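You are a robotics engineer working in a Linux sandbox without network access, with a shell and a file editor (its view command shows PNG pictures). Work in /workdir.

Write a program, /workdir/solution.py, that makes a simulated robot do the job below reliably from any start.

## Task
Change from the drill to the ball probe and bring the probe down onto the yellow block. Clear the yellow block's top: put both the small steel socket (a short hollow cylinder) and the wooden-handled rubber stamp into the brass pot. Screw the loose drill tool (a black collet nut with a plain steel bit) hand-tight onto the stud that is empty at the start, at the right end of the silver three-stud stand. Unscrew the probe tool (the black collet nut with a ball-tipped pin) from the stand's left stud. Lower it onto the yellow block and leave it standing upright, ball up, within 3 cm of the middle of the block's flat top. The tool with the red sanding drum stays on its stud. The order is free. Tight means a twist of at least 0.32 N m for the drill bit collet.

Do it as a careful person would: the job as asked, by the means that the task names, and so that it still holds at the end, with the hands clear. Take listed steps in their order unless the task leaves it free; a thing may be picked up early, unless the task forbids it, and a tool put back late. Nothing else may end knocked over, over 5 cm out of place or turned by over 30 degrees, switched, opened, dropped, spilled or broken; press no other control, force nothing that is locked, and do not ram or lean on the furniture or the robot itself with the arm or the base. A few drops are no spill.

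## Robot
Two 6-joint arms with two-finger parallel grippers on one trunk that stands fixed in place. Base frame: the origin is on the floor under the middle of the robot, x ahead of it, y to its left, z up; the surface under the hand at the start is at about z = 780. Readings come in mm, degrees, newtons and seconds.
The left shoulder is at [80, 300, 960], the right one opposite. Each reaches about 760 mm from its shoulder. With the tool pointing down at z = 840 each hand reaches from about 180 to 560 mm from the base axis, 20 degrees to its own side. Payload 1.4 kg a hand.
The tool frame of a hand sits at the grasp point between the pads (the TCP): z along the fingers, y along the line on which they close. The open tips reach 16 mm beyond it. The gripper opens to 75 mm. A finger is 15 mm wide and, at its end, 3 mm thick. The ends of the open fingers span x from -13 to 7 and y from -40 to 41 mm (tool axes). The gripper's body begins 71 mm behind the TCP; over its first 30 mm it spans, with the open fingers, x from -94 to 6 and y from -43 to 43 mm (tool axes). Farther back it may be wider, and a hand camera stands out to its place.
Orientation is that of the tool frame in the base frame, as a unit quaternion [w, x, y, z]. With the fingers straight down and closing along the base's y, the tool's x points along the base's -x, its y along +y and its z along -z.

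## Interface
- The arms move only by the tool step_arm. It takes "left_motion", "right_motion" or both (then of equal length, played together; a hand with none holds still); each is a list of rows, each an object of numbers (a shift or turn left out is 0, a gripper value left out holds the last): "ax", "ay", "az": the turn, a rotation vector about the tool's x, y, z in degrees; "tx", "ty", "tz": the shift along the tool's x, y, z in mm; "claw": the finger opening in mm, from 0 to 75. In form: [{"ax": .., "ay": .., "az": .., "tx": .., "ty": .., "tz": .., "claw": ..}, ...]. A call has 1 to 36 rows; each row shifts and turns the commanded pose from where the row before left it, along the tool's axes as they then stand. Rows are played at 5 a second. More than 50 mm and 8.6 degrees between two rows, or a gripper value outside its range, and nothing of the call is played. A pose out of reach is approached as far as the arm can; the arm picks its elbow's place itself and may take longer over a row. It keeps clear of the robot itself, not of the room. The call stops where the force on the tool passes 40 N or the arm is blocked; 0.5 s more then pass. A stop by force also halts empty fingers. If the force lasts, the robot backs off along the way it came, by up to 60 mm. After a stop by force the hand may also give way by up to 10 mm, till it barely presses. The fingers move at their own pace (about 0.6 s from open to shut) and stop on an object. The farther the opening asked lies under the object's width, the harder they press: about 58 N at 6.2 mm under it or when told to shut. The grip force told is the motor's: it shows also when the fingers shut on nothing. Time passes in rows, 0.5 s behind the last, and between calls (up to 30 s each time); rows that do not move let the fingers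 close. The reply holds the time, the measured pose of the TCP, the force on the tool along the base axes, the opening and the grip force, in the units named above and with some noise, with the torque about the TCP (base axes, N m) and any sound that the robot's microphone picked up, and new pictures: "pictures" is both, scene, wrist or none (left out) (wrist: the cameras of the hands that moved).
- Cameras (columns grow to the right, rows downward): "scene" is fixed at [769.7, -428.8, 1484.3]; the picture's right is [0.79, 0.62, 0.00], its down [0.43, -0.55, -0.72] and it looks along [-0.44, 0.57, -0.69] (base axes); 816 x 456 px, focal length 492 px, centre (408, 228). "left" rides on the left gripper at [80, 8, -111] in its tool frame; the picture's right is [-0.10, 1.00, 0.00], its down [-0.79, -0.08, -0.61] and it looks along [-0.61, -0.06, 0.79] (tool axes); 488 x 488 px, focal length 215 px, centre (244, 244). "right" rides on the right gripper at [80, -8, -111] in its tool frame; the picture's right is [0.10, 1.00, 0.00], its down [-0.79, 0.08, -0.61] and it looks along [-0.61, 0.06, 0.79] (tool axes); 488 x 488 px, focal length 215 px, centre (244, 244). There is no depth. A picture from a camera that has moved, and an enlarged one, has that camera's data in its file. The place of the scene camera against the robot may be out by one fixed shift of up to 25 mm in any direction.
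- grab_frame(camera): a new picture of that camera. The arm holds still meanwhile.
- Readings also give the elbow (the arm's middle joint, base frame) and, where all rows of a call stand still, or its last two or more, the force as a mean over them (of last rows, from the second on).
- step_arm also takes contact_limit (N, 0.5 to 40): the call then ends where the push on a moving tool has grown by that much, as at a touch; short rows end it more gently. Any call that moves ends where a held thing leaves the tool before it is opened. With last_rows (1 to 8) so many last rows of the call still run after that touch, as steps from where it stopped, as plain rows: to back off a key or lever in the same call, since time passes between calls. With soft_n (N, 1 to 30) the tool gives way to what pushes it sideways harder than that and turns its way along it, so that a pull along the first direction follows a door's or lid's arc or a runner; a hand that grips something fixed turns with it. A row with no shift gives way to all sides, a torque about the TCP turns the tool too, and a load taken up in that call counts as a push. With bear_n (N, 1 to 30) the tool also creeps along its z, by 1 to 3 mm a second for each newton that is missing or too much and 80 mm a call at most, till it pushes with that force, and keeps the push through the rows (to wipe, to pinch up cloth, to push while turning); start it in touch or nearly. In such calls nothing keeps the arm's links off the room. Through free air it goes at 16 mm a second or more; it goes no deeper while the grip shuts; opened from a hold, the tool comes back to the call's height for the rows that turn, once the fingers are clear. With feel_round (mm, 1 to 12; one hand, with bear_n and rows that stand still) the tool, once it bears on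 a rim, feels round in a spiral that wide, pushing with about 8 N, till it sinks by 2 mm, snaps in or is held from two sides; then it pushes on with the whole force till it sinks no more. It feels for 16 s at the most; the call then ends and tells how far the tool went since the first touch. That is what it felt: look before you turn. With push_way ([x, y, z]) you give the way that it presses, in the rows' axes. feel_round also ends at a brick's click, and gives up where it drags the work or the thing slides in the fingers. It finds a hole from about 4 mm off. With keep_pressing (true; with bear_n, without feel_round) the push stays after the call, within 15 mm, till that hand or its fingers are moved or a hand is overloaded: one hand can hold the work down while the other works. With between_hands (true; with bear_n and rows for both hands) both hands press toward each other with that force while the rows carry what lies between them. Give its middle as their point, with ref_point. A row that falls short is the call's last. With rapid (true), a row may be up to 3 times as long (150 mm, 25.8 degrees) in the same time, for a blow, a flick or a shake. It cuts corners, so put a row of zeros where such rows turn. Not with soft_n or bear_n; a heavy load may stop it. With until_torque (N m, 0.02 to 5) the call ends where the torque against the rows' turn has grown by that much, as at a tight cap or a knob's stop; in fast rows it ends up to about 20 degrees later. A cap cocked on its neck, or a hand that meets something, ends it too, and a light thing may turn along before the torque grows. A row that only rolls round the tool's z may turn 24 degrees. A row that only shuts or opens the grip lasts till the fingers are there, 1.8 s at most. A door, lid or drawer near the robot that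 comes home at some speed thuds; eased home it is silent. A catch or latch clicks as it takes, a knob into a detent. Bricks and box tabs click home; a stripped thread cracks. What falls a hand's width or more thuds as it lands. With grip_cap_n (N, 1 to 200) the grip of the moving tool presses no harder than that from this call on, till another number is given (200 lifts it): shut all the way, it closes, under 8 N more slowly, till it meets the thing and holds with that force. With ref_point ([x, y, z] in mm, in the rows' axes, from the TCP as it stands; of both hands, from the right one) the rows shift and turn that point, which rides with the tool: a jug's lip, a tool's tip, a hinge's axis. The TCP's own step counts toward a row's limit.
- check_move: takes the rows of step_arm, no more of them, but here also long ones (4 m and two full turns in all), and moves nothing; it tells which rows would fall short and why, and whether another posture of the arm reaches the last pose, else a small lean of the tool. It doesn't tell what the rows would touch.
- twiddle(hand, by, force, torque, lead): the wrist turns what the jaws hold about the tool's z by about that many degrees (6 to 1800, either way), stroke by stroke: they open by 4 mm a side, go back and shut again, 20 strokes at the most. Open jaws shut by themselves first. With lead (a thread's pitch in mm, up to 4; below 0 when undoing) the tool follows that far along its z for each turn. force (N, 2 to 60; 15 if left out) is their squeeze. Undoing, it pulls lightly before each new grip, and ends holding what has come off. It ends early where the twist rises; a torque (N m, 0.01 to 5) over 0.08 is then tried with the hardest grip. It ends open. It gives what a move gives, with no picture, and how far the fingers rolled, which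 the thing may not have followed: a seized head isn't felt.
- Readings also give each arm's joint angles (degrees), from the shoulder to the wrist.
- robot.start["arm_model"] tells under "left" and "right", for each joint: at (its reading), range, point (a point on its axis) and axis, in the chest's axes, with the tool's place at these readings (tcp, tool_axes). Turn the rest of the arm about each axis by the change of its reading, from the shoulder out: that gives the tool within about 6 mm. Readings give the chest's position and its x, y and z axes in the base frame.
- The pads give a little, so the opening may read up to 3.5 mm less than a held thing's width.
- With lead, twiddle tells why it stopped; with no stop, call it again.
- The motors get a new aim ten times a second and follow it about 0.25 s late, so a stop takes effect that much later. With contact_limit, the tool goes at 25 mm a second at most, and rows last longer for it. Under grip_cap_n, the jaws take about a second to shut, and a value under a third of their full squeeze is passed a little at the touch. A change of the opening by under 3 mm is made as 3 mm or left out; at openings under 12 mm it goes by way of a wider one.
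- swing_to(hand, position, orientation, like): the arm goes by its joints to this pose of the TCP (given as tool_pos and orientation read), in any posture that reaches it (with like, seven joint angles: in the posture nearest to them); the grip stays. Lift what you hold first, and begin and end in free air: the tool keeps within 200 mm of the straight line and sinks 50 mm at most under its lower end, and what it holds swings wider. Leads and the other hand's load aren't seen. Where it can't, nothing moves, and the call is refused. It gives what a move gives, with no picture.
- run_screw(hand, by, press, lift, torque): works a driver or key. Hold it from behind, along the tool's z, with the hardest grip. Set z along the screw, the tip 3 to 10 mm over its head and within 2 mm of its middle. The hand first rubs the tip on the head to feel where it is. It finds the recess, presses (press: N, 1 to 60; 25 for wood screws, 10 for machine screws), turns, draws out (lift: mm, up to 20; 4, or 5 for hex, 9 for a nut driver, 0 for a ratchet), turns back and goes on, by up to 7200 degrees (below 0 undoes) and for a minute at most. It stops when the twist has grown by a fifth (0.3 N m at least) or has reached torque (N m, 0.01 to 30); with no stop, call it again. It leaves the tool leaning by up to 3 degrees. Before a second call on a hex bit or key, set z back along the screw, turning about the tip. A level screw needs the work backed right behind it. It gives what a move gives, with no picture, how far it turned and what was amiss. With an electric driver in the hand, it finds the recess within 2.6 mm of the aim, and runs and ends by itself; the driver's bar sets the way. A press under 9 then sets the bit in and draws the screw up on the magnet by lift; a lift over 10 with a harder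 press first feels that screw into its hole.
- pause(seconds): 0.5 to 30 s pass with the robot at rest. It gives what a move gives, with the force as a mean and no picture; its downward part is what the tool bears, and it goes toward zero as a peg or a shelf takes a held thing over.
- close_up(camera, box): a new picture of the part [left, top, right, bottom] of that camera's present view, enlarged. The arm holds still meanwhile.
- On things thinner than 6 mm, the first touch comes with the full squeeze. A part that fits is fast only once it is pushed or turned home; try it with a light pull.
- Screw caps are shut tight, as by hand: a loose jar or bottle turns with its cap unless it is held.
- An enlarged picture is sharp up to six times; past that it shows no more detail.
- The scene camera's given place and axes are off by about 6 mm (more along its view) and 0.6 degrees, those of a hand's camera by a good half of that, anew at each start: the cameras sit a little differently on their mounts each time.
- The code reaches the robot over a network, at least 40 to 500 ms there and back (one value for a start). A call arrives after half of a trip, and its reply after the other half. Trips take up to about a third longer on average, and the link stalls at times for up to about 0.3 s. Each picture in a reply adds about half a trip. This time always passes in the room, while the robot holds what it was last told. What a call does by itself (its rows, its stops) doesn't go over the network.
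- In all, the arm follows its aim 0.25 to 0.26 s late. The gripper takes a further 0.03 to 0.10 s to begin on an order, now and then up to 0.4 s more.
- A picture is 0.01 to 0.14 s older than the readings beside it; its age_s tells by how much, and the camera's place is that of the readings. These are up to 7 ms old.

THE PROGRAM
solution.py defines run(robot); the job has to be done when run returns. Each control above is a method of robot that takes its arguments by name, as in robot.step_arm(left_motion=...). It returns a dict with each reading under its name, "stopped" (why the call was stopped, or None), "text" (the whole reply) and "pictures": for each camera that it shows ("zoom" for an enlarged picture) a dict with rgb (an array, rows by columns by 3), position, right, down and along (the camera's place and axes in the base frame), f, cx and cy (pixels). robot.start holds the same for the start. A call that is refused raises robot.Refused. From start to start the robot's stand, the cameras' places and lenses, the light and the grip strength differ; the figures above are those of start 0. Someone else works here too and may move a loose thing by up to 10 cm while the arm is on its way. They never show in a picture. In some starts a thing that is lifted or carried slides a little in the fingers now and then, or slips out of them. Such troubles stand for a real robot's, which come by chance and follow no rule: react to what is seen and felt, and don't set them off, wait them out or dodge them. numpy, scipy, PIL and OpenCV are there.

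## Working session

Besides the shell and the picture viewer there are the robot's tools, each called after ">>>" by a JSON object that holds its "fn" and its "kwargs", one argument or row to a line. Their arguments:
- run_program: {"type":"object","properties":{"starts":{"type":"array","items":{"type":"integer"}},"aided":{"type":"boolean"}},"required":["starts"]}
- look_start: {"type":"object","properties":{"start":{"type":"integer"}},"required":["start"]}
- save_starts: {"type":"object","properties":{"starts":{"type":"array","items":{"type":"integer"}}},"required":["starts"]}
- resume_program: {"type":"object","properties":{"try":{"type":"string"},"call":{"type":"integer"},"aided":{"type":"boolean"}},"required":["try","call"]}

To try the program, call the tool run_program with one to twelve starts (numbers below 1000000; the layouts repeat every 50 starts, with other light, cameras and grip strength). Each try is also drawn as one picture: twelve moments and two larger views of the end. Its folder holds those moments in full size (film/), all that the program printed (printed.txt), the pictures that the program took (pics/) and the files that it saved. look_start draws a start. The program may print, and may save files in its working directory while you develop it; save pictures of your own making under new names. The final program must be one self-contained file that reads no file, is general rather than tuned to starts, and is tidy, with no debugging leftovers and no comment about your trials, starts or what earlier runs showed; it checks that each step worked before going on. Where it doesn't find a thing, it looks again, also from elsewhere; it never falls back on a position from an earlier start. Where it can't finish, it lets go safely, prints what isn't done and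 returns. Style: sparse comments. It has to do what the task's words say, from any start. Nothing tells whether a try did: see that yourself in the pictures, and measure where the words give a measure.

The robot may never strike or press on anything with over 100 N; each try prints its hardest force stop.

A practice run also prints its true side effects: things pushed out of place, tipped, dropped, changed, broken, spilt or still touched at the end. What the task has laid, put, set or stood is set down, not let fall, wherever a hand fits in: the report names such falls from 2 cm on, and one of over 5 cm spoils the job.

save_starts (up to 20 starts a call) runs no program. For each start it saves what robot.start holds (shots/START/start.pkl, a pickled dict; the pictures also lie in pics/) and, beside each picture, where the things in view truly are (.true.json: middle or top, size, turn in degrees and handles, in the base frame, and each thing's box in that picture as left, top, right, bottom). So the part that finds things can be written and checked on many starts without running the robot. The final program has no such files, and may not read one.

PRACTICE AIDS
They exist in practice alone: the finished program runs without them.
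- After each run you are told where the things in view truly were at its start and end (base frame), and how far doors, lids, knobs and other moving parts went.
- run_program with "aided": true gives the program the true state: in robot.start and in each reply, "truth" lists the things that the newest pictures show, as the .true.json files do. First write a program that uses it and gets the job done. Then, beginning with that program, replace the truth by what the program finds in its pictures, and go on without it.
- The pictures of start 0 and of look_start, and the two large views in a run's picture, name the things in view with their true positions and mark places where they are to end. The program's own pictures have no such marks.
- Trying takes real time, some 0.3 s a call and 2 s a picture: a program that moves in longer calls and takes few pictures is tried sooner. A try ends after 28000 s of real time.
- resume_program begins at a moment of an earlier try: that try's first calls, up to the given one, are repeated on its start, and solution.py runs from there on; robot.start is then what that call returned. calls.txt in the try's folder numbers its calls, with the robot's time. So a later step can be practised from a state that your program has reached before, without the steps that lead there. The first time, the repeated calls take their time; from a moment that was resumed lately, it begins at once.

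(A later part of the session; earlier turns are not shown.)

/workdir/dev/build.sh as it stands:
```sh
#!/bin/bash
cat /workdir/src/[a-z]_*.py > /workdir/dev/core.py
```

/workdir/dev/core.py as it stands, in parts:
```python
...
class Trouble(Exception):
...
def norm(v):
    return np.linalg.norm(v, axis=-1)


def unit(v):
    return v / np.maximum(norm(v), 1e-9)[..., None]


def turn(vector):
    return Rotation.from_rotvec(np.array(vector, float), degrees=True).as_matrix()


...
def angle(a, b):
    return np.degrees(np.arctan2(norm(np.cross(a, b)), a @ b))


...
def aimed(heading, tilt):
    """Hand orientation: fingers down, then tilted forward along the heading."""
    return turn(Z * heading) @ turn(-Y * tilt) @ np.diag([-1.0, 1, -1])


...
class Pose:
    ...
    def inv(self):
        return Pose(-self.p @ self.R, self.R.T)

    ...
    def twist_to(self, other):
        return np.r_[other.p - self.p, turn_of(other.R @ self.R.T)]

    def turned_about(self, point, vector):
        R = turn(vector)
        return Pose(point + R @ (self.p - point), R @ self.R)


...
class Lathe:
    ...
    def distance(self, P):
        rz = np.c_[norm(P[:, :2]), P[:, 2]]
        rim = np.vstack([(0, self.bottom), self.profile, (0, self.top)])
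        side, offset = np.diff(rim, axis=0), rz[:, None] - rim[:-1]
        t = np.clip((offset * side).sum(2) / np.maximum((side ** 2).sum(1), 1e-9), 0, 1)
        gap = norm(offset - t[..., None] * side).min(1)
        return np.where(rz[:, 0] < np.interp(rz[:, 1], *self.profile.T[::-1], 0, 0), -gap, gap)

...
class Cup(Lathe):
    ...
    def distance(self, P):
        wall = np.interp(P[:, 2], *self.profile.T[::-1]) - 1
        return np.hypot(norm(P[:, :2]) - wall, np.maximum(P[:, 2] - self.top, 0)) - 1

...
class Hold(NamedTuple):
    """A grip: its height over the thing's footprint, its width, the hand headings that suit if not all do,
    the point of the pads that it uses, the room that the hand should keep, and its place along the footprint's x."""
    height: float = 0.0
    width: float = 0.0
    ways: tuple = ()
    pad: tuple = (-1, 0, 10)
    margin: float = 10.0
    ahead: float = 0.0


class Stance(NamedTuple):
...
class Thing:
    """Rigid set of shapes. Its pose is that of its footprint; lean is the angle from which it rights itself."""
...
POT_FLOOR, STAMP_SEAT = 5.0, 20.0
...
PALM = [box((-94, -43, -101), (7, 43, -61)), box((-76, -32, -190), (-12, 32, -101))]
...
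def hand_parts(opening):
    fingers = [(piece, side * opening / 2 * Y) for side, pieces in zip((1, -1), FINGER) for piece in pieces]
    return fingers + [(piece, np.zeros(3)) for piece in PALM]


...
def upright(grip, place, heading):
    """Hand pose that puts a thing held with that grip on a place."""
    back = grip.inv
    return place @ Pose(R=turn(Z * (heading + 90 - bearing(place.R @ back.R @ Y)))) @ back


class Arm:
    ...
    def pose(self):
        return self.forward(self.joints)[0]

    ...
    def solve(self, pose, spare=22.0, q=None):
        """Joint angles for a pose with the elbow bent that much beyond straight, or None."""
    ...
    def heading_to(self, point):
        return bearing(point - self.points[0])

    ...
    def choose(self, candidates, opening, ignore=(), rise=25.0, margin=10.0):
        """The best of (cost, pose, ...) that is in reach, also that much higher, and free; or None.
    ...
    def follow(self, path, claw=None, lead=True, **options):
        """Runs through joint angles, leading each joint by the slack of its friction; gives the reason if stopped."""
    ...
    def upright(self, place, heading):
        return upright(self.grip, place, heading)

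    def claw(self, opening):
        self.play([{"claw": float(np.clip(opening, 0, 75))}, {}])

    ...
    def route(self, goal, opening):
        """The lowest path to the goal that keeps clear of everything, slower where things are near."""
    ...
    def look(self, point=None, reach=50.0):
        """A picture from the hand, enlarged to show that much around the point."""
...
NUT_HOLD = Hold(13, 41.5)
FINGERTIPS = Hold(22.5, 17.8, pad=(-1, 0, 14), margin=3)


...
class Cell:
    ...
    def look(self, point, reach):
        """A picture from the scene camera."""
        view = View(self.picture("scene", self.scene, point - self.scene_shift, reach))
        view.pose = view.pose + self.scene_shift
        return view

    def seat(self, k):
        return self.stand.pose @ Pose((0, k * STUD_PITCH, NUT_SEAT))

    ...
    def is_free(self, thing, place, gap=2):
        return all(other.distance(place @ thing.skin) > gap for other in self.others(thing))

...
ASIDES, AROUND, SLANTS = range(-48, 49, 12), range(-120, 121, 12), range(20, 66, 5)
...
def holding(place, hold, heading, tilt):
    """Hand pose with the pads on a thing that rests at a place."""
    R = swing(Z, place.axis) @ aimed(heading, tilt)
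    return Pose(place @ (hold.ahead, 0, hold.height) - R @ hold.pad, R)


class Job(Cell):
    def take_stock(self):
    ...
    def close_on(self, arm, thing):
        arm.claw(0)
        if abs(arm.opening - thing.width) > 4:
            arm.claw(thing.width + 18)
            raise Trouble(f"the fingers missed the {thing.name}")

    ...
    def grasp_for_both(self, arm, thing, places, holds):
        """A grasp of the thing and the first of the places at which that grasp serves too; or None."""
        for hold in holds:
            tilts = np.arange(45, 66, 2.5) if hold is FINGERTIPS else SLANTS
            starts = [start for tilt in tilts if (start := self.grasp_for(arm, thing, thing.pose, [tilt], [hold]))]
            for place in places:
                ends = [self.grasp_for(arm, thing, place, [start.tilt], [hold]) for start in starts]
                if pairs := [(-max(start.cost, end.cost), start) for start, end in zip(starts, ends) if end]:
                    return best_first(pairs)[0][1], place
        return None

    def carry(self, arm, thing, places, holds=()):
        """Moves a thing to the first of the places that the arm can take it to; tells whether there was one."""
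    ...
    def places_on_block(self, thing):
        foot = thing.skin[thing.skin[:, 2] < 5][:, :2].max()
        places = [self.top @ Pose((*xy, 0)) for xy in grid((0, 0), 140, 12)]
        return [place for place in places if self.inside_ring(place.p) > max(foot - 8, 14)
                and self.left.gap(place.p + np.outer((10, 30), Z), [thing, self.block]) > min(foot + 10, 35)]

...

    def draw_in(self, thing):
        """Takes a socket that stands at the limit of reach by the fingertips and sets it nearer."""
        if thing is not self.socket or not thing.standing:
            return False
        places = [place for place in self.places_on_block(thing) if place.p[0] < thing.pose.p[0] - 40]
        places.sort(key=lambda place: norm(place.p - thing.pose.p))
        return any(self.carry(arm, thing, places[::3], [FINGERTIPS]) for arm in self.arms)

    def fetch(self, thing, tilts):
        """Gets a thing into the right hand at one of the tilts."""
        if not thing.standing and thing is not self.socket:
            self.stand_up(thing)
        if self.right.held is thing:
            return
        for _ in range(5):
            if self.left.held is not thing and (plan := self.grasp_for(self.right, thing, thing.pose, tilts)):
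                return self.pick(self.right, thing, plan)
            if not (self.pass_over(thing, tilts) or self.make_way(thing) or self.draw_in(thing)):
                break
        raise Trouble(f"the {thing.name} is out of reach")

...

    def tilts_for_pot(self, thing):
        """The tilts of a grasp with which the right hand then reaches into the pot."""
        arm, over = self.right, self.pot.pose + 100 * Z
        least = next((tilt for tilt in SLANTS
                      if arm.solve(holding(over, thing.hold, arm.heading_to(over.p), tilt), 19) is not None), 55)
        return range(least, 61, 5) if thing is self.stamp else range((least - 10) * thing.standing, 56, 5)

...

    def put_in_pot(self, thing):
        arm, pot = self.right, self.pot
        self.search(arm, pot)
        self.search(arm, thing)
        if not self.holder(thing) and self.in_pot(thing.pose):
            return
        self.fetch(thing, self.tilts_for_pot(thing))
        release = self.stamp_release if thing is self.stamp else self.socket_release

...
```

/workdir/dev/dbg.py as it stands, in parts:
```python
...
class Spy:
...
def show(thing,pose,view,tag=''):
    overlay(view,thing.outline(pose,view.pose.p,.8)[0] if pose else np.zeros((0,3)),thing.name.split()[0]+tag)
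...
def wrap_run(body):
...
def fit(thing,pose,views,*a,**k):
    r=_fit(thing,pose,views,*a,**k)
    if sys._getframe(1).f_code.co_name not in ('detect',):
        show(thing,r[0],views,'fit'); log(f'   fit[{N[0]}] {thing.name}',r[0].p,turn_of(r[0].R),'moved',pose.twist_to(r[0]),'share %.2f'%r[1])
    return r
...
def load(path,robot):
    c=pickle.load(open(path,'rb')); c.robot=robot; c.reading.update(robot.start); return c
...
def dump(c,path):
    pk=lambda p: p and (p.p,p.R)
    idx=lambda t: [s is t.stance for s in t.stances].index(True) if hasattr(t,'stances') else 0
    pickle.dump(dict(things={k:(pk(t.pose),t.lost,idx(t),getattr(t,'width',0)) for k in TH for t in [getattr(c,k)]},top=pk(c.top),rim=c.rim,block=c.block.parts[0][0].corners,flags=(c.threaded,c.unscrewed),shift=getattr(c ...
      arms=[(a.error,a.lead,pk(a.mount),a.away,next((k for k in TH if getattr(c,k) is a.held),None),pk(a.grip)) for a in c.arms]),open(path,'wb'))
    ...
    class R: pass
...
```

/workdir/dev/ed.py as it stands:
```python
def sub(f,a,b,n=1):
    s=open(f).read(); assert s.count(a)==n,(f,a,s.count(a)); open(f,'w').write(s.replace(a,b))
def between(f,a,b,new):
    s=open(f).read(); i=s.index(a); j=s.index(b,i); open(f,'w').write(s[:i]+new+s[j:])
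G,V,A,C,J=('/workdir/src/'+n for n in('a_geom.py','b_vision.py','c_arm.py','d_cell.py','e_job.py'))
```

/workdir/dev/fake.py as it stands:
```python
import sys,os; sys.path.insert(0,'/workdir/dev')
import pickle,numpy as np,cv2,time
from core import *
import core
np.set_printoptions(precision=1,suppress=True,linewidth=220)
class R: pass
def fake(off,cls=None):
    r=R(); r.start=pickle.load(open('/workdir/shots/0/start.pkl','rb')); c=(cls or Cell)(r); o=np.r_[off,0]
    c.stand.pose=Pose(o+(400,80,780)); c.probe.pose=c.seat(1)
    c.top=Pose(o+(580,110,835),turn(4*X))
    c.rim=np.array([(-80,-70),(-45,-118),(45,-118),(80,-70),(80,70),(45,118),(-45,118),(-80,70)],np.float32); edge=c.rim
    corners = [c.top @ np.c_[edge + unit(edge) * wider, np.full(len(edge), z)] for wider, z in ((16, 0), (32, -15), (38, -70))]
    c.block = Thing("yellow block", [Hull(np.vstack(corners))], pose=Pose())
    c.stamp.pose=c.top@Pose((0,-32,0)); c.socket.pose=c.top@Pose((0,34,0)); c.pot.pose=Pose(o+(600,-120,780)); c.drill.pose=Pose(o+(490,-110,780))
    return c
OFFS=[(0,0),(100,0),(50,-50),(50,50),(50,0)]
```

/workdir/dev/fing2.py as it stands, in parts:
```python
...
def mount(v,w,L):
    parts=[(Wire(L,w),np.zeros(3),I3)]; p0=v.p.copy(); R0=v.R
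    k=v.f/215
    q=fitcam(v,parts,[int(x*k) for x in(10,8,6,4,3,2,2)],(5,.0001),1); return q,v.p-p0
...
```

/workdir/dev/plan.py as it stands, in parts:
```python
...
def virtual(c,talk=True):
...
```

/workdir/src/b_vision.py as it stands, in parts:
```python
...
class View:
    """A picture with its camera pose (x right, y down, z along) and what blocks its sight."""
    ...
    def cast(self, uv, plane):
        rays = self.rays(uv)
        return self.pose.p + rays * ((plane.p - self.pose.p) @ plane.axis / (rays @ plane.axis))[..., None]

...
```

```bash
cd /workdir/dev; cat > t9.py <<'E'
from fake import *
c=fake((100,0),Job); a=c.right; print(a.points,a.limits,a.tool.p)
for spare in 19,10,3:
  print('spare',spare)
  for z in 840,870,900,930,960:
    row=[]
    for tilt in 30,45,55,60,65,70,75,80,85,90:
        best=0
        for d in range(560,800,4):
            p=a.points[0]*(1,1,0)+turn(15*Z)@(d*X)+z*Z
            if a.solve(Pose(p,aimed(15,tilt)),spare) is not None: best=d
        row.append(best)
    print(z,row)
E
python t9.py; cd ..; grep -E "^#" runs/033_start87/log.txt | sed -n 178,196p | cut -c1-170; sed -n 245,275p runs/033_start87/log.txt | cut -c1-170
```

```text
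[[  60.1 -299.9  918.9]
 [  80.1 -299.8  959.8]
 [ 199.4 -299.7 1195.3]
 [ 441.4 -299.4 1124.3]
 [ 480.2 -299.3 1049.9]
 [ 440.3 -299.6 1015. ]] [[-148.  173.]
 [ -88.  118.]
 [   2.  175.]
 [ -88.   88.]
 [   2.  178.]
 [-118.  118.]] [ 395.1 -300.7  884.5]
spare 19
840 [596, 660, 696, 712, 724, 736, 748, 756, 760, 760]
870 [588, 652, 692, 708, 724, 736, 748, 756, 760, 764]
900 [580, 644, 684, 704, 720, 732, 744, 756, 764, 768]
930 [568, 636, 676, 696, 712, 728, 744, 752, 760, 768]
960 [0, 624, 668, 688, 708, 724, 736, 748, 760, 764]
spare 10
840 [604, 664, 700, 716, 732, 744, 752, 760, 764, 768]
870 [596, 660, 696, 712, 728, 740, 752, 760, 768, 772]
900 [584, 652, 692, 708, 724, 740, 752, 760, 768, 772]
930 [572, 640, 684, 700, 720, 736, 748, 760, 768, 772]
960 [560, 628, 672, 692, 712, 728, 744, 756, 764, 772]
spare 3
840 [604, 668, 704, 720, 732, 744, 756, 760, 768, 768]
870 [596, 660, 700, 716, 732, 744, 756, 764, 768, 772]
900 [588, 652, 692, 712, 728, 740, 752, 764, 768, 776]
930 [576, 644, 684, 704, 720, 736, 748, 760, 768, 776]
960 [560, 632, 676, 696, 712, 728, 744, 756, 764, 772]
#178 t=365.2 step_arm r n=2 [22.6]  p=[723.3, -3.1, 873.7] F=[-6.6, -2.8, 1.2] M=[-0.02, 0.02, -0.01] w=22.7 g=0.1
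#179 t=367.9 step_arm r n=9   p=[715.4, -6.6, 968.1] F=[-8.7, -4.3, -2.2] M=[0.0, 0.04, 0.03] w=22.7 g=0.0
#180 close_up {'camera': 'right', 'box': [135, 0, 413, 278]}
#181 close_up {'camera': 'right', 'box': [126, 0, 425, 299]}
#182 t=374.4 step_arm r n=20   p=[302.6, -363.2, 984.7] F=[3.6, -0.6, 2.0] M=[0.05, 0.03, 0.0] w=22.7 g=0.1
#183 close_up {'camera': 'scene', 'box': [484, 182, 620, 258]}
#184 t=379.6 step_arm r n=17   p=[629.5, -31.6, 1016.9] F=[-5.9, -2.9, -2.1] M=[0.01, -0.01, 0.04] w=22.7 g=0.1
#185 close_up {'camera': 'right', 'box': [175, 23, 312, 160]}
#186 t=382.7 step_arm r n=6   p=[631.6, 29.5, 965.6] F=[4.0, 4.5, 2.1] M=[-0.06, 0.07, 0.07] w=22.7 g=0.2
#187 close_up {'camera': 'right', 'box': [149, 16, 312, 179]}
#188 t=384.7 pause r n=0  {'seconds': 0.7} p=[631.1, 30.2, 965.2] F=[1.3, 0.3, 1.7] M=[-0.02, 0.1, -0.01] w=22.7 g=0.0
#189 close_up {'camera': 'right', 'box': [149, 16, 312, 179]}
#190 t=390.3 step_arm r n=19   p=[298.9, -361.8, 981.1] F=[-0.6, 2.2, -1.6] M=[-0.03, -0.04, -0.11] w=22.7 g=0.0
#191 t=394.8 step_arm l n=18   p=[653.6, 29.8, 955.6] F=[-10.2, 4.8, -1.2] M=[-0.02, 0.02, 0.0] w=34.0 g=0.0
#192 close_up {'camera': 'left', 'box': [149, 26, 305, 182]}
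#193 close_up {'camera': 'left', 'box': [105, 0, 381, 276]}
#194 close_up {'camera': 'left', 'box': [134, 86, 215, 167]}
#195 close_up {'camera': 'left', 'box': [134, 89, 215, 171]}
#196 close_up {'camera': 'left', 'box': [133, 74, 214, 155]}
X< socket_release [ 4.6  1.9 76.1] tilt 65 low 47 4.8s
#170 t=346.2 step_arm r n=20   p=[727.2, -13.8, 929.6] F=[-14.6, -6.9, -0.7] M=[0.04, -0.05, 0.02] w=17.6 g=58.2
#171 close_up {'camera': 'right', 'box': [207, 187, 296, 276]}
   fit[45] socket [10.8 -0.1 23.1] [  85.7 -116.1  -32.6] moved [-0.   0.   0.1  0.1  0.1 -0.1] share 0.96
#172 close_up {'camera': 'right', 'box': [121, 0, 431, 310]}
   detect[46] brass pot [716.4 -18.4 778.1] [ 0.2 -0.2  0. ] share 0.94 0.2s
X> socket_release
X< socket_release [ 4.5  1.8 76.1] tilt 65 low 47 5.1s
#173 t=354.1 step_arm r n=3   p=[723.5, -5.3, 908.8] F=[2.8, 0.6, 0.9] M=[-0.02, 0.1, 0.0] w=17.6 g=58.2
#174 close_up {'camera': 'right', 'box': [148, 5, 384, 242]}
   detect[47] brass pot [715.9 -17.7 780.2] [0.2 0.1 0. ] share 0.98 0.2s
X> socket_release
X< socket_release [ 4.5  1.8 76.1] tilt 65 low 49 5.0s
#175 t=361.1 step_arm r n=1   p=[723.4, -3.3, 906.0] F=[15.3, 6.3, -0.9] M=[-0.04, 0.12, -0.02] w=17.6 g=58.0
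#176 t=362.8 step_arm r n=4   p=[723.0, -3.3, 884.3] F=[-1.5, -1.0, 1.8] M=[-0.04, 0.11, -0.04] w=17.6 g=58.1
#177 t=363.8 step_arm r n=1   p=[723.2, -3.2, 873.1] F=[4.6, 1.5, 1.3] M=[-0.01, 0.12, 0.0] w=17.6 g=58.3
X> release 5 110
#178 t=365.2 step_arm r n=2 [22.6]  p=[723.3, -3.1, 873.7] F=[-6.6, -2.8, 1.2] M=[-0.02, 0.02, -0.01] w=22.7 g=0.1
#179 t=367.9 step_arm r n=9   p=[715.4, -6.6, 968.1] F=[-8.7, -4.3, -2.2] M=[0.0, 0.04, 0.03] w=22.7 g=0.0
#180 close_up {'camera': 'right', 'box': [135, 0, 413, 278]}
   detect[48] brass pot [715.1 -17.8 780. ] [0.  0.1 0. ] share 0.99 0.2s
X> search brass pot
X> search socket
#181 close_up {'camera': 'right', 'box': [126, 0, 425, 299]}
   detect[49] brass pot [715.3 -17.8 779.9] [0.1 0.1 0. ] share 0.99 0.3s
#182 t=374.4 step_arm r n=20   p=[302.6, -363.2, 984.7] F=[3.6, -0.6, 2.0] M=[0.05, 0.03, 0.0] w=22.7 g=0.1
#183 close_up {'camera': 'scene', 'box': [484, 182, 620, 258]}
   detect[50] brass pot [715.1 -25.7 783.8] [ 0.7 -0.3  0. ] share 0.99 0.4s
#184 t=379.6 step_arm r n=17   p=[629.5, -31.6, 1016.9] F=[-5.9, -2.9, -2.1] M=[0.01, -0.01, 0.04] w=22.7 g=0.1
#185 close_up {'camera': 'right', 'box': [175, 23, 312, 160]}
   detect[51] brass pot [714.8 -21.5 778.8] [-0.3  0.2  0. ] share 1.00 0.3s
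```

```bash
cd /workdir/dev; cat > moved.py <<'E'
import glob,re,pickle,numpy as np,os
np.set_printoptions(precision=0,suppress=True)
for d in sorted(glob.glob('/workdir/runs/0[23]*_start*')):
    if not os.path.exists(d+'/log.txt'): continue
    L=open(d+'/log.txt').read().split('\n'); n=0
    for i,l in enumerate(L):
        m=re.match(r'#(\d+)',l)
        if m: n=int(m[1])
        m=re.match(r'X! (put_in_pot|mount_drill|move_probe): the (.*) was not where',l)
        if m:
            key={'brass pot':'pot','socket':'socket','stamp':'stamp','drill tool':'drill','probe tool':'probe'}[m[2]]
            S=sorted(glob.glob(d+'/state_*.pkl')); st=[(int(f[-7:-4]),pickle.load(open(f,'rb'))) for f in S if f[-7:-4].isdigit()]
            try:
                b=[s for k,s in st if k<n][-1]['things'][key]; a=[s for k,s in st if k>n and not s['things'][key][1]][0]['things'][key]
                p,q=b[0][0],a[0][0]
                print(d[14:],key,'call',n,'from',p,'to',q,'d %.0f'%np.linalg.norm((q-p)[:2]),'dir %.0f'%np.degrees(np.arctan2(*(q-p)[1::-1])),'lying'*(a[2]>0),'dist L/R %.0f %.0f'%(np.hypot(q[0]-60,q[1]-300),np.hypot(q[0]-60,q[1]+300)))
            except Exception as e: print(d[14:],key,'?')
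            break
E
python moved.py
```

```text
020_start10 socket ?
020_start12 socket ?
020_start14 socket ?
020_start19 socket ?
024_start20 socket call 128 from [576. 145. 836.] to [581. 148. 836.] d 6 dir 31  dist L/R 542 687
024_start25 socket call 161 from [517.  27. 831.] to [542.  17. 829.] d 27 dir -22  dist L/R 559 577
026_start26 socket call 131 from [679. 145. 835.] to [736. 146. 835.] d 57 dir 1 lying dist L/R 694 810
026_start28 socket call 142 from [628. 193. 836.] to [682. 159. 833.] d 64 dir -32  dist L/R 638 773
026_start34 socket call 296 from [ 546. -205.  779.] to [ 519. -203.  777.] d 26 dir 177 lying dist L/R 681 470
027_start28 socket call 128 from [628. 192. 835.] to [573. 186. 836.] d 55 dir -174  dist L/R 526 707
027_start45 socket call 122 from [626. 140. 834.] to [569.  92. 831.] d 73 dir -140  dist L/R 550 643
029_start60 socket call 126 from [581. 147. 836.] to [648. 147. 835.] d 67 dir 0  dist L/R 608 739
029_start63 socket call 140 from [627. 194. 836.] to [693. 177. 834.] d 68 dir -15  dist L/R 645 792
029_start64 socket call 144 from [578.  23. 832.] to [596.   7. 828.] d 25 dir -41  dist L/R 611 618
029_start69 socket call 149 from [569.  24. 832.] to [599.  23. 830.] d 30 dir -2  dist L/R 606 628
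029_start71 socket call 154 from [632.  13. 831.] to [669.  30. 831.] d 41 dir 24  dist L/R 667 693
031_start76 pot ?
032_start106 socket call 137 from [686. 137. 834.] to [623. 108. 832.] d 69 dir -155  dist L/R 595 695
032_start75 socket call 147 from [579. 145. 834.] to [571. 144. 834.] d 8 dir -177  dist L/R 534 677
032_start78 socket call 152 from [573.  77. 834.] to [593.  57. 831.] d 28 dir -44  dist L/R 586 641
032_start79 socket call 152 from [584.  26. 834.] to [611.  14. 828.] d 29 dir -24  dist L/R 620 634
032_start85 pot call 166 from [ 706. -117.  778.] to [ 623. -116.  781.] d 83 dir 180  dist L/R 700 592
033_start111 pot call 191 from [ 699. -113.  778.] to [789. -96. 780.] d 92 dir 10  dist L/R 830 757
033_start79 socket call 131 from [643. 145. 835.] to [639. 149. 836.] d 5 dir 139  dist L/R 599 733
033_start80 socket call 159 from [522.  29. 833.] to [567.  22. 827.] d 46 dir -8  dist L/R 578 601
033_start82 socket call 126 from [639.  93. 836.] to [580.  59. 836.] d 68 dir -150  dist L/R 573 632
033_start83 socket call 134 from [638. 195. 836.] to [583. 200. 837.] d 55 dir 175  dist L/R 532 723
033_start87 pot call 164 from [642. -74. 778.] to [719. -24. 778.] d 92 dir 33  dist L/R 734 715
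033_start89 socket call 141 from [626. 204. 835.] to [688. 158. 830.] d 77 dir -37 lying dist L/R 644 777
```

```bash
cd /workdir; sed -n '/^#14[0-9] /,/^#162 /p' runs/033_start80/log.txt | cut -c1-150; ls runs/033_start80/pics | sed -n 60,90p | tr '\n' ' '; cat dev/mont.py
```

```text
#140 t=252.2 step_arm l n=14   p=[511.6, 28.7, 885.6] F=[10.4, -7.0, 0.4] M=[0.03, 0.09, 0.02] w=16.2 g=52.0
#141 close_up {'camera': 'left', 'box': [200, 187, 293, 281]}
#142 t=253.6 pause r n=0  {'seconds': 0.7} p=[289.4, -362.9, 981.7] F=[1.8, -0.7, 0.9] M=[0.04, -0.04, 0.01] w=59.1 g=0.1
#143 close_up {'camera': 'left', 'box': [200, 187, 293, 281]}
   fit[35] socket [ 2.4 -0.3 24.1] [ -22.1 -155.8    4.6] moved [-0.1 -0.1 -0.   0.  -0.4 -0. ] share 0.85
#144 t=255.0 step_arm l n=3   p=[517.0, 26.6, 881.7] F=[-7.3, 4.3, -1.2] M=[0.02, 0.02, 0.01] w=16.2 g=51.7
#145 t=255.8 step_arm l n=1   p=[515.4, 27.6, 871.5] F=[-5.2, 4.4, -0.1] M=[-0.03, -0.02, -0.04] w=16.2 g=52.0
#146 t=256.6 step_arm l n=1   p=[515.4, 27.8, 867.8] F=[-0.2, -0.4, 0.0] M=[0.03, 0.02, 0.01] w=16.2 g=51.8
#147 t=257.4 step_arm l n=1   p=[515.8, 27.3, 864.4] F=[3.3, -1.9, 2.2] M=[0.07, 0.06, -0.01] w=16.2 g=52.2
#148 t=258.2 step_arm l n=1   p=[515.1, 27.9, 859.0] F=[3.3, -1.2, 1.2] M=[0.0, 0.05, 0.0] w=16.2 g=51.8
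#149 t=258.9 step_arm l n=1   p=[516.2, 27.1, 856.7] F=[0.3, -0.2, 2.5] M=[0.08, 0.01, -0.03] w=16.2 g=52.1
#150 t=259.7 step_arm l n=1   p=[516.4, 26.6, 855.1] F=[-1.0, 0.3, 1.3] M=[0.07, 0.05, -0.03] w=16.2 g=52.2
#151 t=260.5 step_arm l n=1   p=[518.0, 25.1, 854.6] F=[2.3, -1.9, 4.4] M=[0.03, 0.05, 0.0] w=16.2 g=52.0
#152 t=261.3 step_arm l n=1   p=[519.2, 24.1, 854.3] F=[1.7, -0.8, 4.7] M=[0.02, 0.06, -0.04] w=16.2 g=52.0
X< feel [17.3 10.7]
#153 t=262.1 step_arm l n=1   p=[519.1, 24.3, 855.0] F=[3.5, -1.4, 1.5] M=[0.02, 0.03, -0.07] w=16.2 g=52.0
X> release 16 41.0
#154 t=263.3 step_arm l n=2 [32.2]  p=[518.6, 24.7, 853.1] F=[-2.9, 1.8, 1.6] M=[-0.03, 0.0, -0.03] w=32.3 g=0.1
#155 t=264.6 step_arm l n=4   p=[515.7, 27.6, 882.7] F=[-2.5, 1.9, -3.4] M=[-0.04, -0.07, 0.02] w=32.3 g=0.0
#156 close_up {'camera': 'left', 'box': [199, 165, 284, 250]}
   detect[36] socket [522.   28.5 832.5] [  4.4   0.1 -14.3] share 0.87 0.2s
X> pick socket
#157 t=269.6 step_arm l n=19   p=[295.7, 363.2, 983.1] F=[3.3, -0.5, 1.0] M=[0.07, -0.01, 0.01] w=32.3 g=0.1
#158 t=273.8 step_arm r n=17 [39.8]  p=[521.8, 15.9, 896.6] F=[-11.8, -7.8, -1.9] M=[0.02, 0.02, 0.04] w=40.3 g=0.0
#159 close_up {'camera': 'right', 'box': [191, 118, 310, 237]}
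   detect[37] socket [550.1  18.6 831.7] [  4.6   0.3 -14.3] share 0.36 0.3s
X! pick: the socket was not where it had been
X! put_in_pot: the socket was not where it had been
X> back_off
#160 t=275.9 step_arm r n=5   p=[518.4, 11.5, 936.7] F=[7.5, 5.5, 0.9] M=[-0.03, 0.0, -0.04] w=40.3 g=0.1
X> put_in_pot socket
X> search brass pot
X> search socket
#161 close_up {'camera': 'right', 'box': [97, 0, 405, 308]}
   detect[38] socket [520.8 -54.4 780. ] [-0.2  0.  -0. ] share 0.28 0.4s
   detect[39] socket [572.7  27.2 827.5] [4.  0.5 0. ] share 0.75 0.3s
   detect[40] socket lying [617.5 -15.9 780. ] [-0.   0.2 51.4] share 0.36 0.9s
   detect[41] socket lying [600.1  46.  828.1] [ 4.9 -2.1 45.7] share 0.54 0.6s
#162 close_up {'camera': 'right', 'box': [177, 131, 258, 213]}
192_zoom.png 193_zoom.json 193_zoom.png 194_zoom.json 194_zoom.png 196_zoom.json 196_zoom.png 197_zoom.json 197_zoom.png 198_zoom.json 198_zoom.png 201_zoom.json 201_zoom.png 202_zoom.json 202_zoom.png 203_zoom.json 203_zoom.png 205_zoom.json 205_zoom.png 208_zoom.json 208_zoom.png 212_zoom.json 212_zoom.png 215_zoom.json 215_zoom.png 217_zoom.json 217_zoom.png 218_zoom.json 218_zoom.png 222_zoom.json 222_zoom.png import sys
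from PIL import Image, ImageDraw
def mont(files,out,cols=4,w=None):
    ims=[Image.open(f).convert('RGB') for f in files]
    if w: ims=[i.resize((w,int(i.height*w/i.width)),Image.LANCZOS) for i in ims]
    W=max(i.width for i in ims);H=max(i.height for i in ims)
    cols=min(cols,len(ims))
    M=Image.new('RGB',(W*cols,H*((len(ims)+cols-1)//cols)))
    for k,(i,f) in enumerate(zip(ims,files)):
        ImageDraw.Draw(i).text((3,3),f.split('/')[-1][:-4],fill=(0,255,255))
        M.paste(i,((k%cols)*W,(k//cols)*H))
    M.save(out,quality=90)
if __name__=='__main__':
    mont(sys.argv[3:],'/workdir/pics/v.jpg',int(sys.argv[1]),int(sys.argv[2]) or None)
```

```bash
cd /workdir; python dev/mont.py 4 330 runs/033_start80/fit036* runs/033_start80/fit037* runs/033_start80/fit039* runs/033_start89/fit037*; grep -n "detect\[" runs/033_start89/log.txt | sed -n '/4[0-9]\]/p' | head -5
```

```text
220:   detect[40] stamp [631.1 138.2 831.4] [  -1.7    8.1 -178.4] share 0.93 0.6s
226:   detect[41] stamp [630.7 137.6 834.2] [   0.     6.9 -179.3] share 0.95 0.4s
254:   detect[44] stamp [684.9 255.9 843.4] [  -0.6    7.4 -167.4] share 0.86 0.5s
307:   detect[45] stamp [686.1 257.3 841.6] [  -0.8    7.6 -167.1] share 0.84 0.6s
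313:   detect[46] stamp [685.2 256.7 844.2] [  -0.8    6.5 -167.8] share 0.92 0.4s
```

View /workdir/pics/v.jpg

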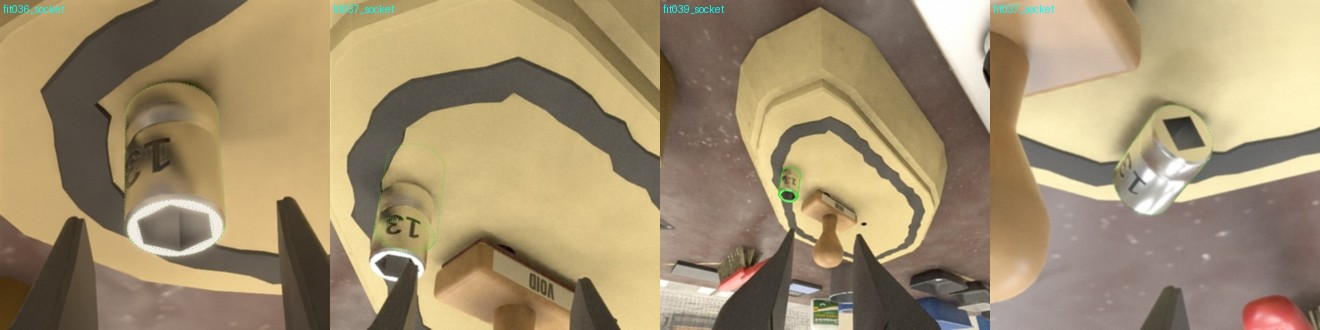

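```bash
cd /workdir; cat > solution.py <<'E'
import sys; sys.path.insert(0,'/workdir/dev')
from dbg import *
import core
def body(robot):
    c=core.Job(robot); c.take_stock(); L,R=c.left,c.right
    R.claw(24)
    for k,(goal,eye) in enumerate([(Pose((480,-60,1000),aimed(0,45)),(420,150,1060)),(Pose((480,-60,1000),aimed(0,45)),(400,120,1010))]):
        R.away=False; L.away=False
        R.follow(R.route(goal,30))
        if k==0:
            v=c.look(R.pose@(-40,0,-40),110); show(Thing('hand',hand_parts(R.opening)),R.pose,v,'scene'); pickle.dump((R.pose.p,R.pose.R,R.opening),open('pose.pkl','wb'))
    # side on to the scene camera
    cam=c.scene.pose.p; p=np.array([500,-200,1050.]); d=unit(cam-p)
    best=None
    for h in range(-90,91,10):
      for t in range(10,90,10):
        for roll in range(-100,101,10):
            Rm=aimed(h,t)@turn(roll*Z)
            if abs(Rm[:,1]@d)>0.995 and R.solve(Pose(p,Rm)) is not None: best=Pose(p,Rm) if best is None or abs(Rm[:,1]@d)>abs(best.R[:,1]@d) else best
    R.follow(R.route(best,30))
    v=c.look(R.pose@(-40,0,-40),90); hand=Thing('hand',hand_parts(R.opening)); show(hand,R.pose,v,'side')
    pickle.dump((R.pose.p,R.pose.R,R.opening,c.scene_shift),open('pose2.pkl','wb'))
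run=wrap_run(body)
E
```

```text
(no output)
```

>>> {"fn": "run_program", "kwargs": {
  "starts": [0]
}}

```text
start 0: the program ran to its end; ended at 56 s after 27 calls; force stops 0; side effects: none; picture: runs/034_start0/film.png
truly, at the start (base frame, mm): socket middle [580.0, 144.0, 852.0], turned -90.0 degrees; brass oil pot middle [600.0, -120.0, 820.0], turned -90.0 degrees; rubber stamp middle [580.0, 78.0, 872.0], turned -90.0 degrees; right collet stud middle [400.0, -5.0, 809.0], turned -90.0 degrees; left collet stud middle [400.0, 165.0, 809.0], turned -90.0 degrees; ball probe collet middle [400.0, 165.0, 853.0], turned -90.0 degrees; yellow block top top [580.0, 110.0, 835.0], turned 0.0 degrees; sanding block middle [380.0, 480.0, 795.0], turned -80.0 degrees; sanding drum collet middle [400.0, 80.0, 853.0], turned -90.0 degrees; drill bit collet middle [490.0, -110.0, 817.0], turned -90.0 degrees; small yellow block middle [578.0, 110.0, 813.0], turned 0.0 degrees; sponge middle [380.0, 630.0, 796.0]; index card middle [510.0, 640.0, 781.0], turned -95.0 degrees; molded cover middle [680.0, 570.0, 797.0], turned -86.0 degrees; scrap tin middle [800.0, 350.0, 818.0], turned -90.0 degrees
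truly, at the end (base frame, mm): socket middle [580.0, 144.0, 852.0], turned -90.0 degrees; brass oil pot middle [600.0, -120.0, 820.0], turned -90.0 degrees; rubber stamp middle [580.0, 78.0, 872.0], turned -90.0 degrees; right collet stud middle [400.0, -5.0, 809.0], turned -90.0 degrees; left collet stud middle [400.0, 165.0, 809.0], turned -90.0 degrees; ball probe collet middle [400.0, 165.0, 853.0], turned -90.0 degrees; yellow block top top [580.0, 110.0, 835.0], turned 0.0 degrees; sanding block middle [380.0, 480.0, 795.0], turned -80.0 degrees; drill bit collet middle [490.0, -110.0, 817.0], turned -90.0 degrees; sanding drum collet middle [400.0, 80.0, 853.0], turned -90.0 degrees; sponge middle [380.0, 630.0, 796.0]; small yellow block middle [578.0, 110.0, 813.0], turned 0.0 degrees; index card middle [510.0, 640.0, 781.0], turned -95.0 degrees
```

```bash
cd /workdir; ls runs/034_start0/ | grep -E "side|scene"; cat runs/034_start0/printed.txt; python dev/mont.py 1 1300 runs/034_start0/*side.jpg
```

```text
fit024_handscene.jpg
fit025_handside.jpg
```

View /workdir/pics/v.jpg

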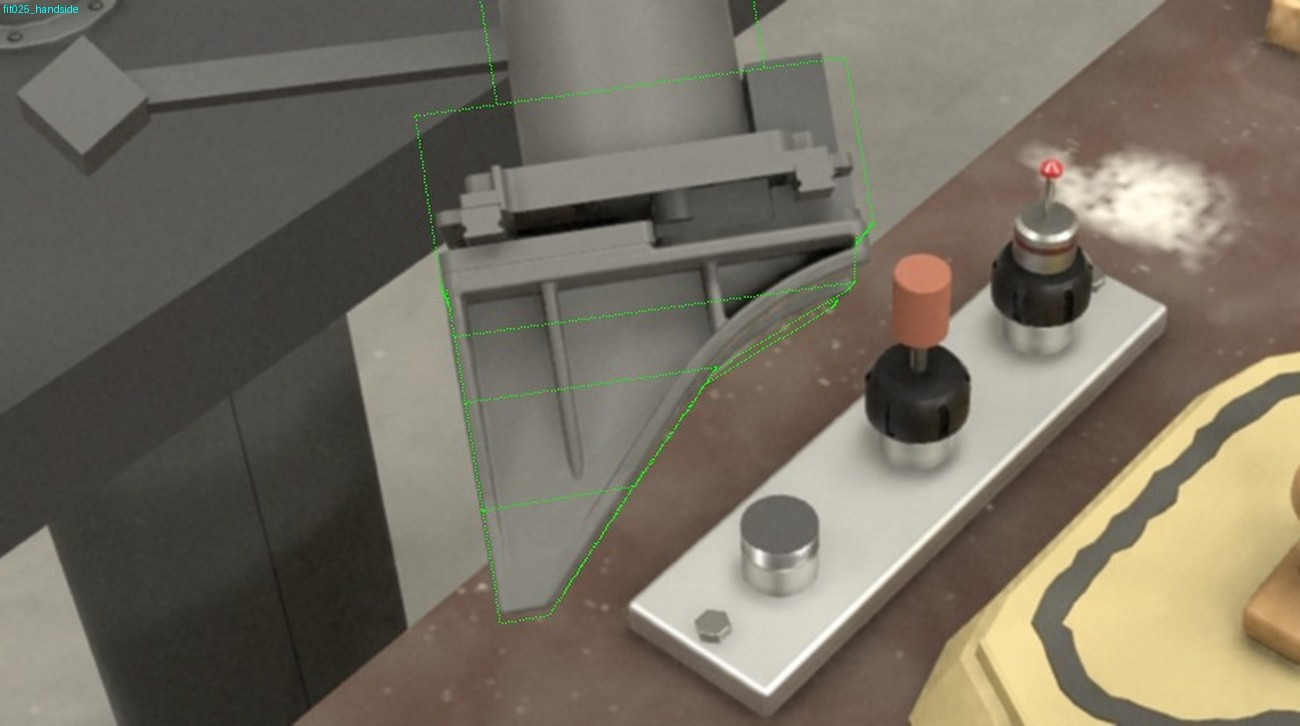

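```bash
cd /workdir; cp -r src src_033; cd dev; python - <<'E'
from ed import *
sub(G,'''    """A grip: its height over the thing's footprint, its width, the hand headings that suit if not all do,
    the point of the pads that it uses, the room that the hand should keep, and its place along the footprint's x."""
''','''    """A grip: its height over the thing's footprint, its width, the hand headings that suit if not all do, the point of
    the pads that it uses, the room that the hand should keep, its place along the footprint's x and its width's leeway."""
''')
sub(G,'''    ahead: float = 0.0
''','''    ahead: float = 0.0
    leeway: float = 4.0
''')
sub(C,'''FINGERTIPS = Hold(22.5, 17.8, pad=(-1, 0, 14), margin=3)
''','''TIP_HOLD = Hold(22.5, 17.8, pad=(-1, 0, 14), margin=3)
SKEW_HOLD = TIP_HOLD._replace(height=13.5, width=24, leeway=10)
''')
sub(J,'if abs(arm.opening - thing.width) > 4:','if abs(arm.opening - thing.width) > thing.hold.leeway:')
sub(J,'''            tilts = np.arange(45, 66, 2.5) if hold is FINGERTIPS else SLANTS
''','''            tilts = np.arange(35, 66, 1.5) if hold in (TIP_HOLD, SKEW_HOLD) else SLANTS
''')
between(J,'    def draw_in(self','    def fetch(self','''    def draw_in(self, thing):
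        """Takes a socket at the limit of reach by the fingertips, however it lies, and sets it nearer."""
        if thing is not self.socket:
            return False
        places = [place for place in self.places_on_block(thing) if place.p[0] < thing.pose.p[0] - 40]
        places.sort(key=lambda place: norm(place.p - thing.pose.p))
        return any(self.carry(arm, thing, places[::3], [TIP_HOLD if thing.standing else SKEW_HOLD]) for arm in self.arms)

''')
between(J,'    def tilts_for_pot(self','    def put_in_pot(self','''    def least_tilt(self, thing):
        """The least tilt with which the right hand holds the thing over the pot."""
        arm, over = self.right, self.pot.pose + 100 * Z
        return next((tilt for tilt in range(20, 80, 5)
                     if arm.solve(holding(over, thing.hold, arm.heading_to(over.p), tilt), 19) is not None), 80)

    def tilts_for_pot(self, thing):
        least = self.least_tilt(thing)
        return range(min(least, 60), 61, 5) if thing is self.stamp else range(min(least - 10, 45) * thing.standing, 56, 5)

    def socket_release(self, arm):
        """The hand pose that has the socket lowest in the pot and near its far wall."""
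        load, natural, least = arm.grip @ self.socket.skin, arm.heading_to(self.pot.pose.p), self.least_tilt(self.socket)
        body = np.vstack([load, arm.body(arm.opening + 6)])
        for drop in range(0, 100, 3):
            candidates = []
            for tilt, aside, out in itertools.product(range(least - 12, least + 13, 3), (-12, 0, 12), range(-16, 25, 4)):
                R = aimed(natural + aside, tilt)
                spot = self.pot.pose.p + turn(Z * (natural + aside)) @ (out * X)
                pose = Pose(spot - (load @ R.T).mean(0) * (1, 1, 0) + (POT_FLOOR + drop - (load @ R.T)[:, 2].min()) * Z, R)
                gap = self.pot.distance(pose @ body)
                if self.stamp.pose:
                    gap = min(gap, self.stamp.distance(pose @ body) - 6)
                if gap > 3.5:
                    candidates.append((-4 * gap - 0.8 * out, pose))
            if best := arm.choose(candidates, arm.opening + 6, [self.pot], 60):
                return best[1]
        raise Trouble("the pot is out of reach")

    def stamp_release(self, arm):
        """The hand pose that stands the stamp in the pot's taper, or has it as low in the pot as the rim allows."""
        natural, opening = arm.heading_to(self.pot.pose.p), self.stamp.width + 10
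        for drop in range(0, 60, 5):
            place, candidates = self.pot.pose + (STAMP_SEAT + drop) * Z, []
            for aside, lean in itertools.product(range(-36, 37, 6), range(0, 33, 4)):
                pose = arm.upright(place, natural + aside)
                pose = pose.turned_about(place.p + 8 * Z, -lean * pose.R @ Y)
                gaps = [self.pot.distance((pose + up * Z) @ arm.body(opening)) for up in (0, 10)]
                if gaps[1] > 2:
                    candidates.append((0.1 * abs(aside) + 4 * lean - 2 * min(6, gaps[0]), pose))
            if best := arm.choose(candidates, opening, [self.pot], 75 - drop):
                return best[1]
        raise Trouble("the pot is out of reach")

''')
E
./build.sh; awk 'length>130{print FILENAME": "FNR": "length}' ../src/*; python plan.py | grep -E "release|^\("
cat > cover5.py <<'E'
from plan import *
off=OFFS[int(sys.argv[1])]; print(off)
for x in (100,70,35,0,-50,-90):
    row=''
    for y in (100,70,35,0,-35,-70,-100):
        c=fake(off,Job); j3=virtual(c,False); c.drill.pose=c.seat(-1); c.pot.pose=c.pot.pose+(x,y,0); arm=c.right
        if np.hypot(x,y)>101 or c.block.distance(c.pot.pose@c.pot.skin)<3 or not c.is_free(c.pot,c.pot.pose): row+=' '*24; continue
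        for thing in c.socket,c.stamp:
            try:
                c.fetch(thing, c.tilts_for_pot(thing)); c.reading['right_grip_width']=thing.width-1.5
                r=(c.stamp_release if thing is c.stamp else c.socket_release)(arm)
                row+=' %3s %2.0f/%2.0f'%(c.trace,angle(r.axis,-Z),(r@arm.grip@thing.skin)[:,2].min()-785)+('/%2.0f|'%angle((r@arm.grip).axis,Z) if thing is c.stamp else '')
            except Trouble as e: row+=' %9s'%('X'+str(e)[4:9])+'   |'*(thing is c.stamp)
            arm.held=c.left.held=None; thing.pose=None; c.trace=''
    print('%4d'%x,row,flush=True)
E
(time python cover5.py 1 > /tmp/c1.txt) 2>&1 | grep real & python cover5.py 3 > /tmp/c3.txt; wait; cat /tmp/c1.txt /tmp/c3.txt
```

```text
(0, 0)
  release tilt 33 low 16 lean 8 J3 59 2.8s
  release tilt 45 low 13 lean 0 J3 85 0.3s
(100, 0)
  release tilt 53 low 37 lean 8 J3 47 4.4s
  release tilt 55 low 13 lean 0 J3 61 1.1s
(50, -50)
  release tilt 38 low 19 lean 8 J3 49 3.1s
  release tilt 50 low 13 lean 0 J3 80 0.3s
(50, 50)
  release tilt 45 low 28 lean 0 J3 48 3.7s
  release tilt 60 low 13 lean 0 J3 82 0.3s
(50, 0)
  release tilt 43 low 25 lean 8 J3 54 3.6s
  release tilt 60 low 13 lean 0 J3 89 0.3s
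real	2m22.711s
(100, 0)
 100                                                                           lr 74/63  lr 76/17/16|                                                                        
  70                                                   lr 70/57  lr 72/ 9/12|  lr 73/54  lr 68/11/ 8|  lr 71/54  lr 68/11/ 8|  lr 68/51  lr 64/13/ 4|                        
  35                                                   lr 66/48  lr 64/13/ 4|  lr 63/48  lr 60/15/ 0|  lr 61/45  lr 60/15/ 0|  lr 58/42  lr 60/15/ 0|                        
   0                                                   lr 56/42  lr 55/15/ 0|  lr 53/39  lr 55/15/ 0|  lr 50/36  lr 50/15/ 0|  lr 51/36  lr 50/15/ 0|  lr 48/33  lr 50/15/ 0|
 -50                                                   lr 43/27  lr 50/15/ 0|  lr 43/27  lr 50/15/ 0|  lr 41/24  lr 50/15/ 0|  lr 38/21  lr 50/15/ 0|                        
 -90                                                   lr 38/21  lr 50/15/ 0|  lr 33/18  lr 50/15/ 0|  lr 33/18  lr 50/15/ 0|                                                
(50, 50)
 100                                                                           lr 71/54   r 68/11/ 8|                                                                        
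  70                                                   lr 66/48   r 64/13/ 4|  lr 63/48   r 60/15/ 0|  lr 61/45   r 60/15/ 0|  lr 58/42   r 60/15/ 0|                        
  35                                                   lr 58/42   r 60/15/ 0|  lr 53/39   r 60/15/ 0|  lr 50/36   r 60/15/ 0|  lr 48/33   r 60/15/ 0|                        
   0                                                   lr 48/33   r 60/15/ 0|  lr 45/30   r 60/15/ 0|  lr 43/27   r 60/15/ 0|  lr 40/24   r 60/15/ 0|  lr 38/21   r 60/15/ 0|
 -50                                                   lr 38/21   r 60/15/ 0|  lr 38/21   r 60/15/ 0|  lr 33/18   r 60/15/ 0|  lr 33/18   r 60/15/ 0|                        
 -90                                                   lr 33/18   r 60/15/ 0|  lr 25/12   r 60/15/ 0|  lr 29/15   r 60/15/ 0|                                                
```

```bash
cd /workdir/dev; cat > t10.py <<'E'
import os,sys; os.chdir('/tmp'); sys.path.insert(0,'/workdir/dev')
from dbg import *
start,calls=pickle.load(open('/workdir/runs/034_start0/calls.pkl','rb'))
p,R,w,shift=pickle.load(open('/workdir/runs/034_start0/pose2.pkl','rb')); pose=Pose(p,R)
v=View(calls[-1][2]['pictures']['zoom']); v.pose=v.pose+shift
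print('eye in tool',pose.inv@v.pose.p, v.extent)
T=Thing('h',hand_parts(w)[:-2]+[(PALM[0],np.zeros(3))]); 
# align on the fingers
q,sh,_=fit(Thing('h',[x for i,x in enumerate(hand_parts(w)[:8]) if i in(0,1,4,5)]),pose,v,[3,3,3,1,1,1]); print(pose.twist_to(q),sh)
k=v.extent[0]/1300
for name,uv in dict(top=(82,35),right=(148,101),bottom=(85,162),left=(18,94),bottom2=(87,176),boom_a=(148,84),boom_b=(148,120),boom_c=(503,31),boom_d=(508,68),heel=(868,255),tipa=(502,612),tipb=(551,607)).items():
    print(name,*[pose.inv@v.cast(np.array(uv)*k,pose@Pose((0,y,0),turn(90*X))) for y in (-20,-8,4,12)])
c=core.Job(type('r',(),dict(start=start))); print(c.right.mount.p,c.right.mount.R.T)
im=calls[-1][2]['pictures']['zoom']['rgb'][:int(330*k),:int(620*k)]; cv2.imwrite('/workdir/pics/v.jpg',cv2.resize((255*(im/255)**.6).astype(np.uint8)[...,::-1],None,fx=3,fy=3,interpolation=cv2.INTER_CUBIC))
E
python t10.py
```

```text
eye in tool [ -10.  -572.8   15.6] [816 456]
[-1.4  0.6  2.3  0.5 -0.   0.9] 0.4045304840546635
top [  81.6  -20.  -135.9] [  83.6   -8.  -139.2] [  85.5    4.  -142.5] [  86.9   12.  -144.7]
right [  68.7  -20.  -118.1] [  70.4   -8.  -121. ] [  72.1    4.  -123.9] [  73.2   12.  -125.8]
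bottom [  84.8  -20.  -105.6] [  86.9   -8.  -108.2] [  89.     4.  -110.9] [  90.3   12.  -112.6]
left [  97.8  -20.  -123.9] [ 100.1   -8.  -126.9] [ 102.5    4.  -129.9] [ 104.    12.  -131.9]
bottom2 [  84.8  -20.  -102.2] [  86.9   -8.  -104.8] [  88.9    4.  -107.3] [  90.3   12.  -109. ]
boom_a [  68.1  -20.  -122.1] [  69.8   -8.  -125.1] [  71.5    4.  -128.1] [  72.7   12.  -130.1]
boom_b [  69.3  -20.  -113.5] [  71.    -8.  -116.4] [  72.7    4.  -119.2] [  73.9   12.  -121. ]
boom_c [ -16.1  -20.  -123.6] [ -16.3   -8.  -126.6] [ -16.4    4.  -129.7] [ -16.5   12.  -131.7]
boom_d [ -16.   -20.  -114.4] [ -16.1   -8.  -117.3] [ -16.2    4.  -120.1] [ -16.3   12.  -122. ]
heel [-95.1 -20.  -56.5] [-97.  -8. -58.] [-98.8   4.  -59.6] [-100.1   12.   -60.6]
tipa [  4.9 -20.   14.5] [ 5.2 -8.  14.5] [ 5.6  4.  14.4] [ 5.8 12.  14.4]
tipb [ -6.5 -20.   15.2] [-6.5 -8.  15.2] [-6.4  4.  15.2] [-6.3 12.  15.2]
[  80.2   -8.1 -110.5] [[ 0.1  1.  -0. ]
 [-0.8  0.1 -0.6]
 [-0.6  0.1  0.8]]
```

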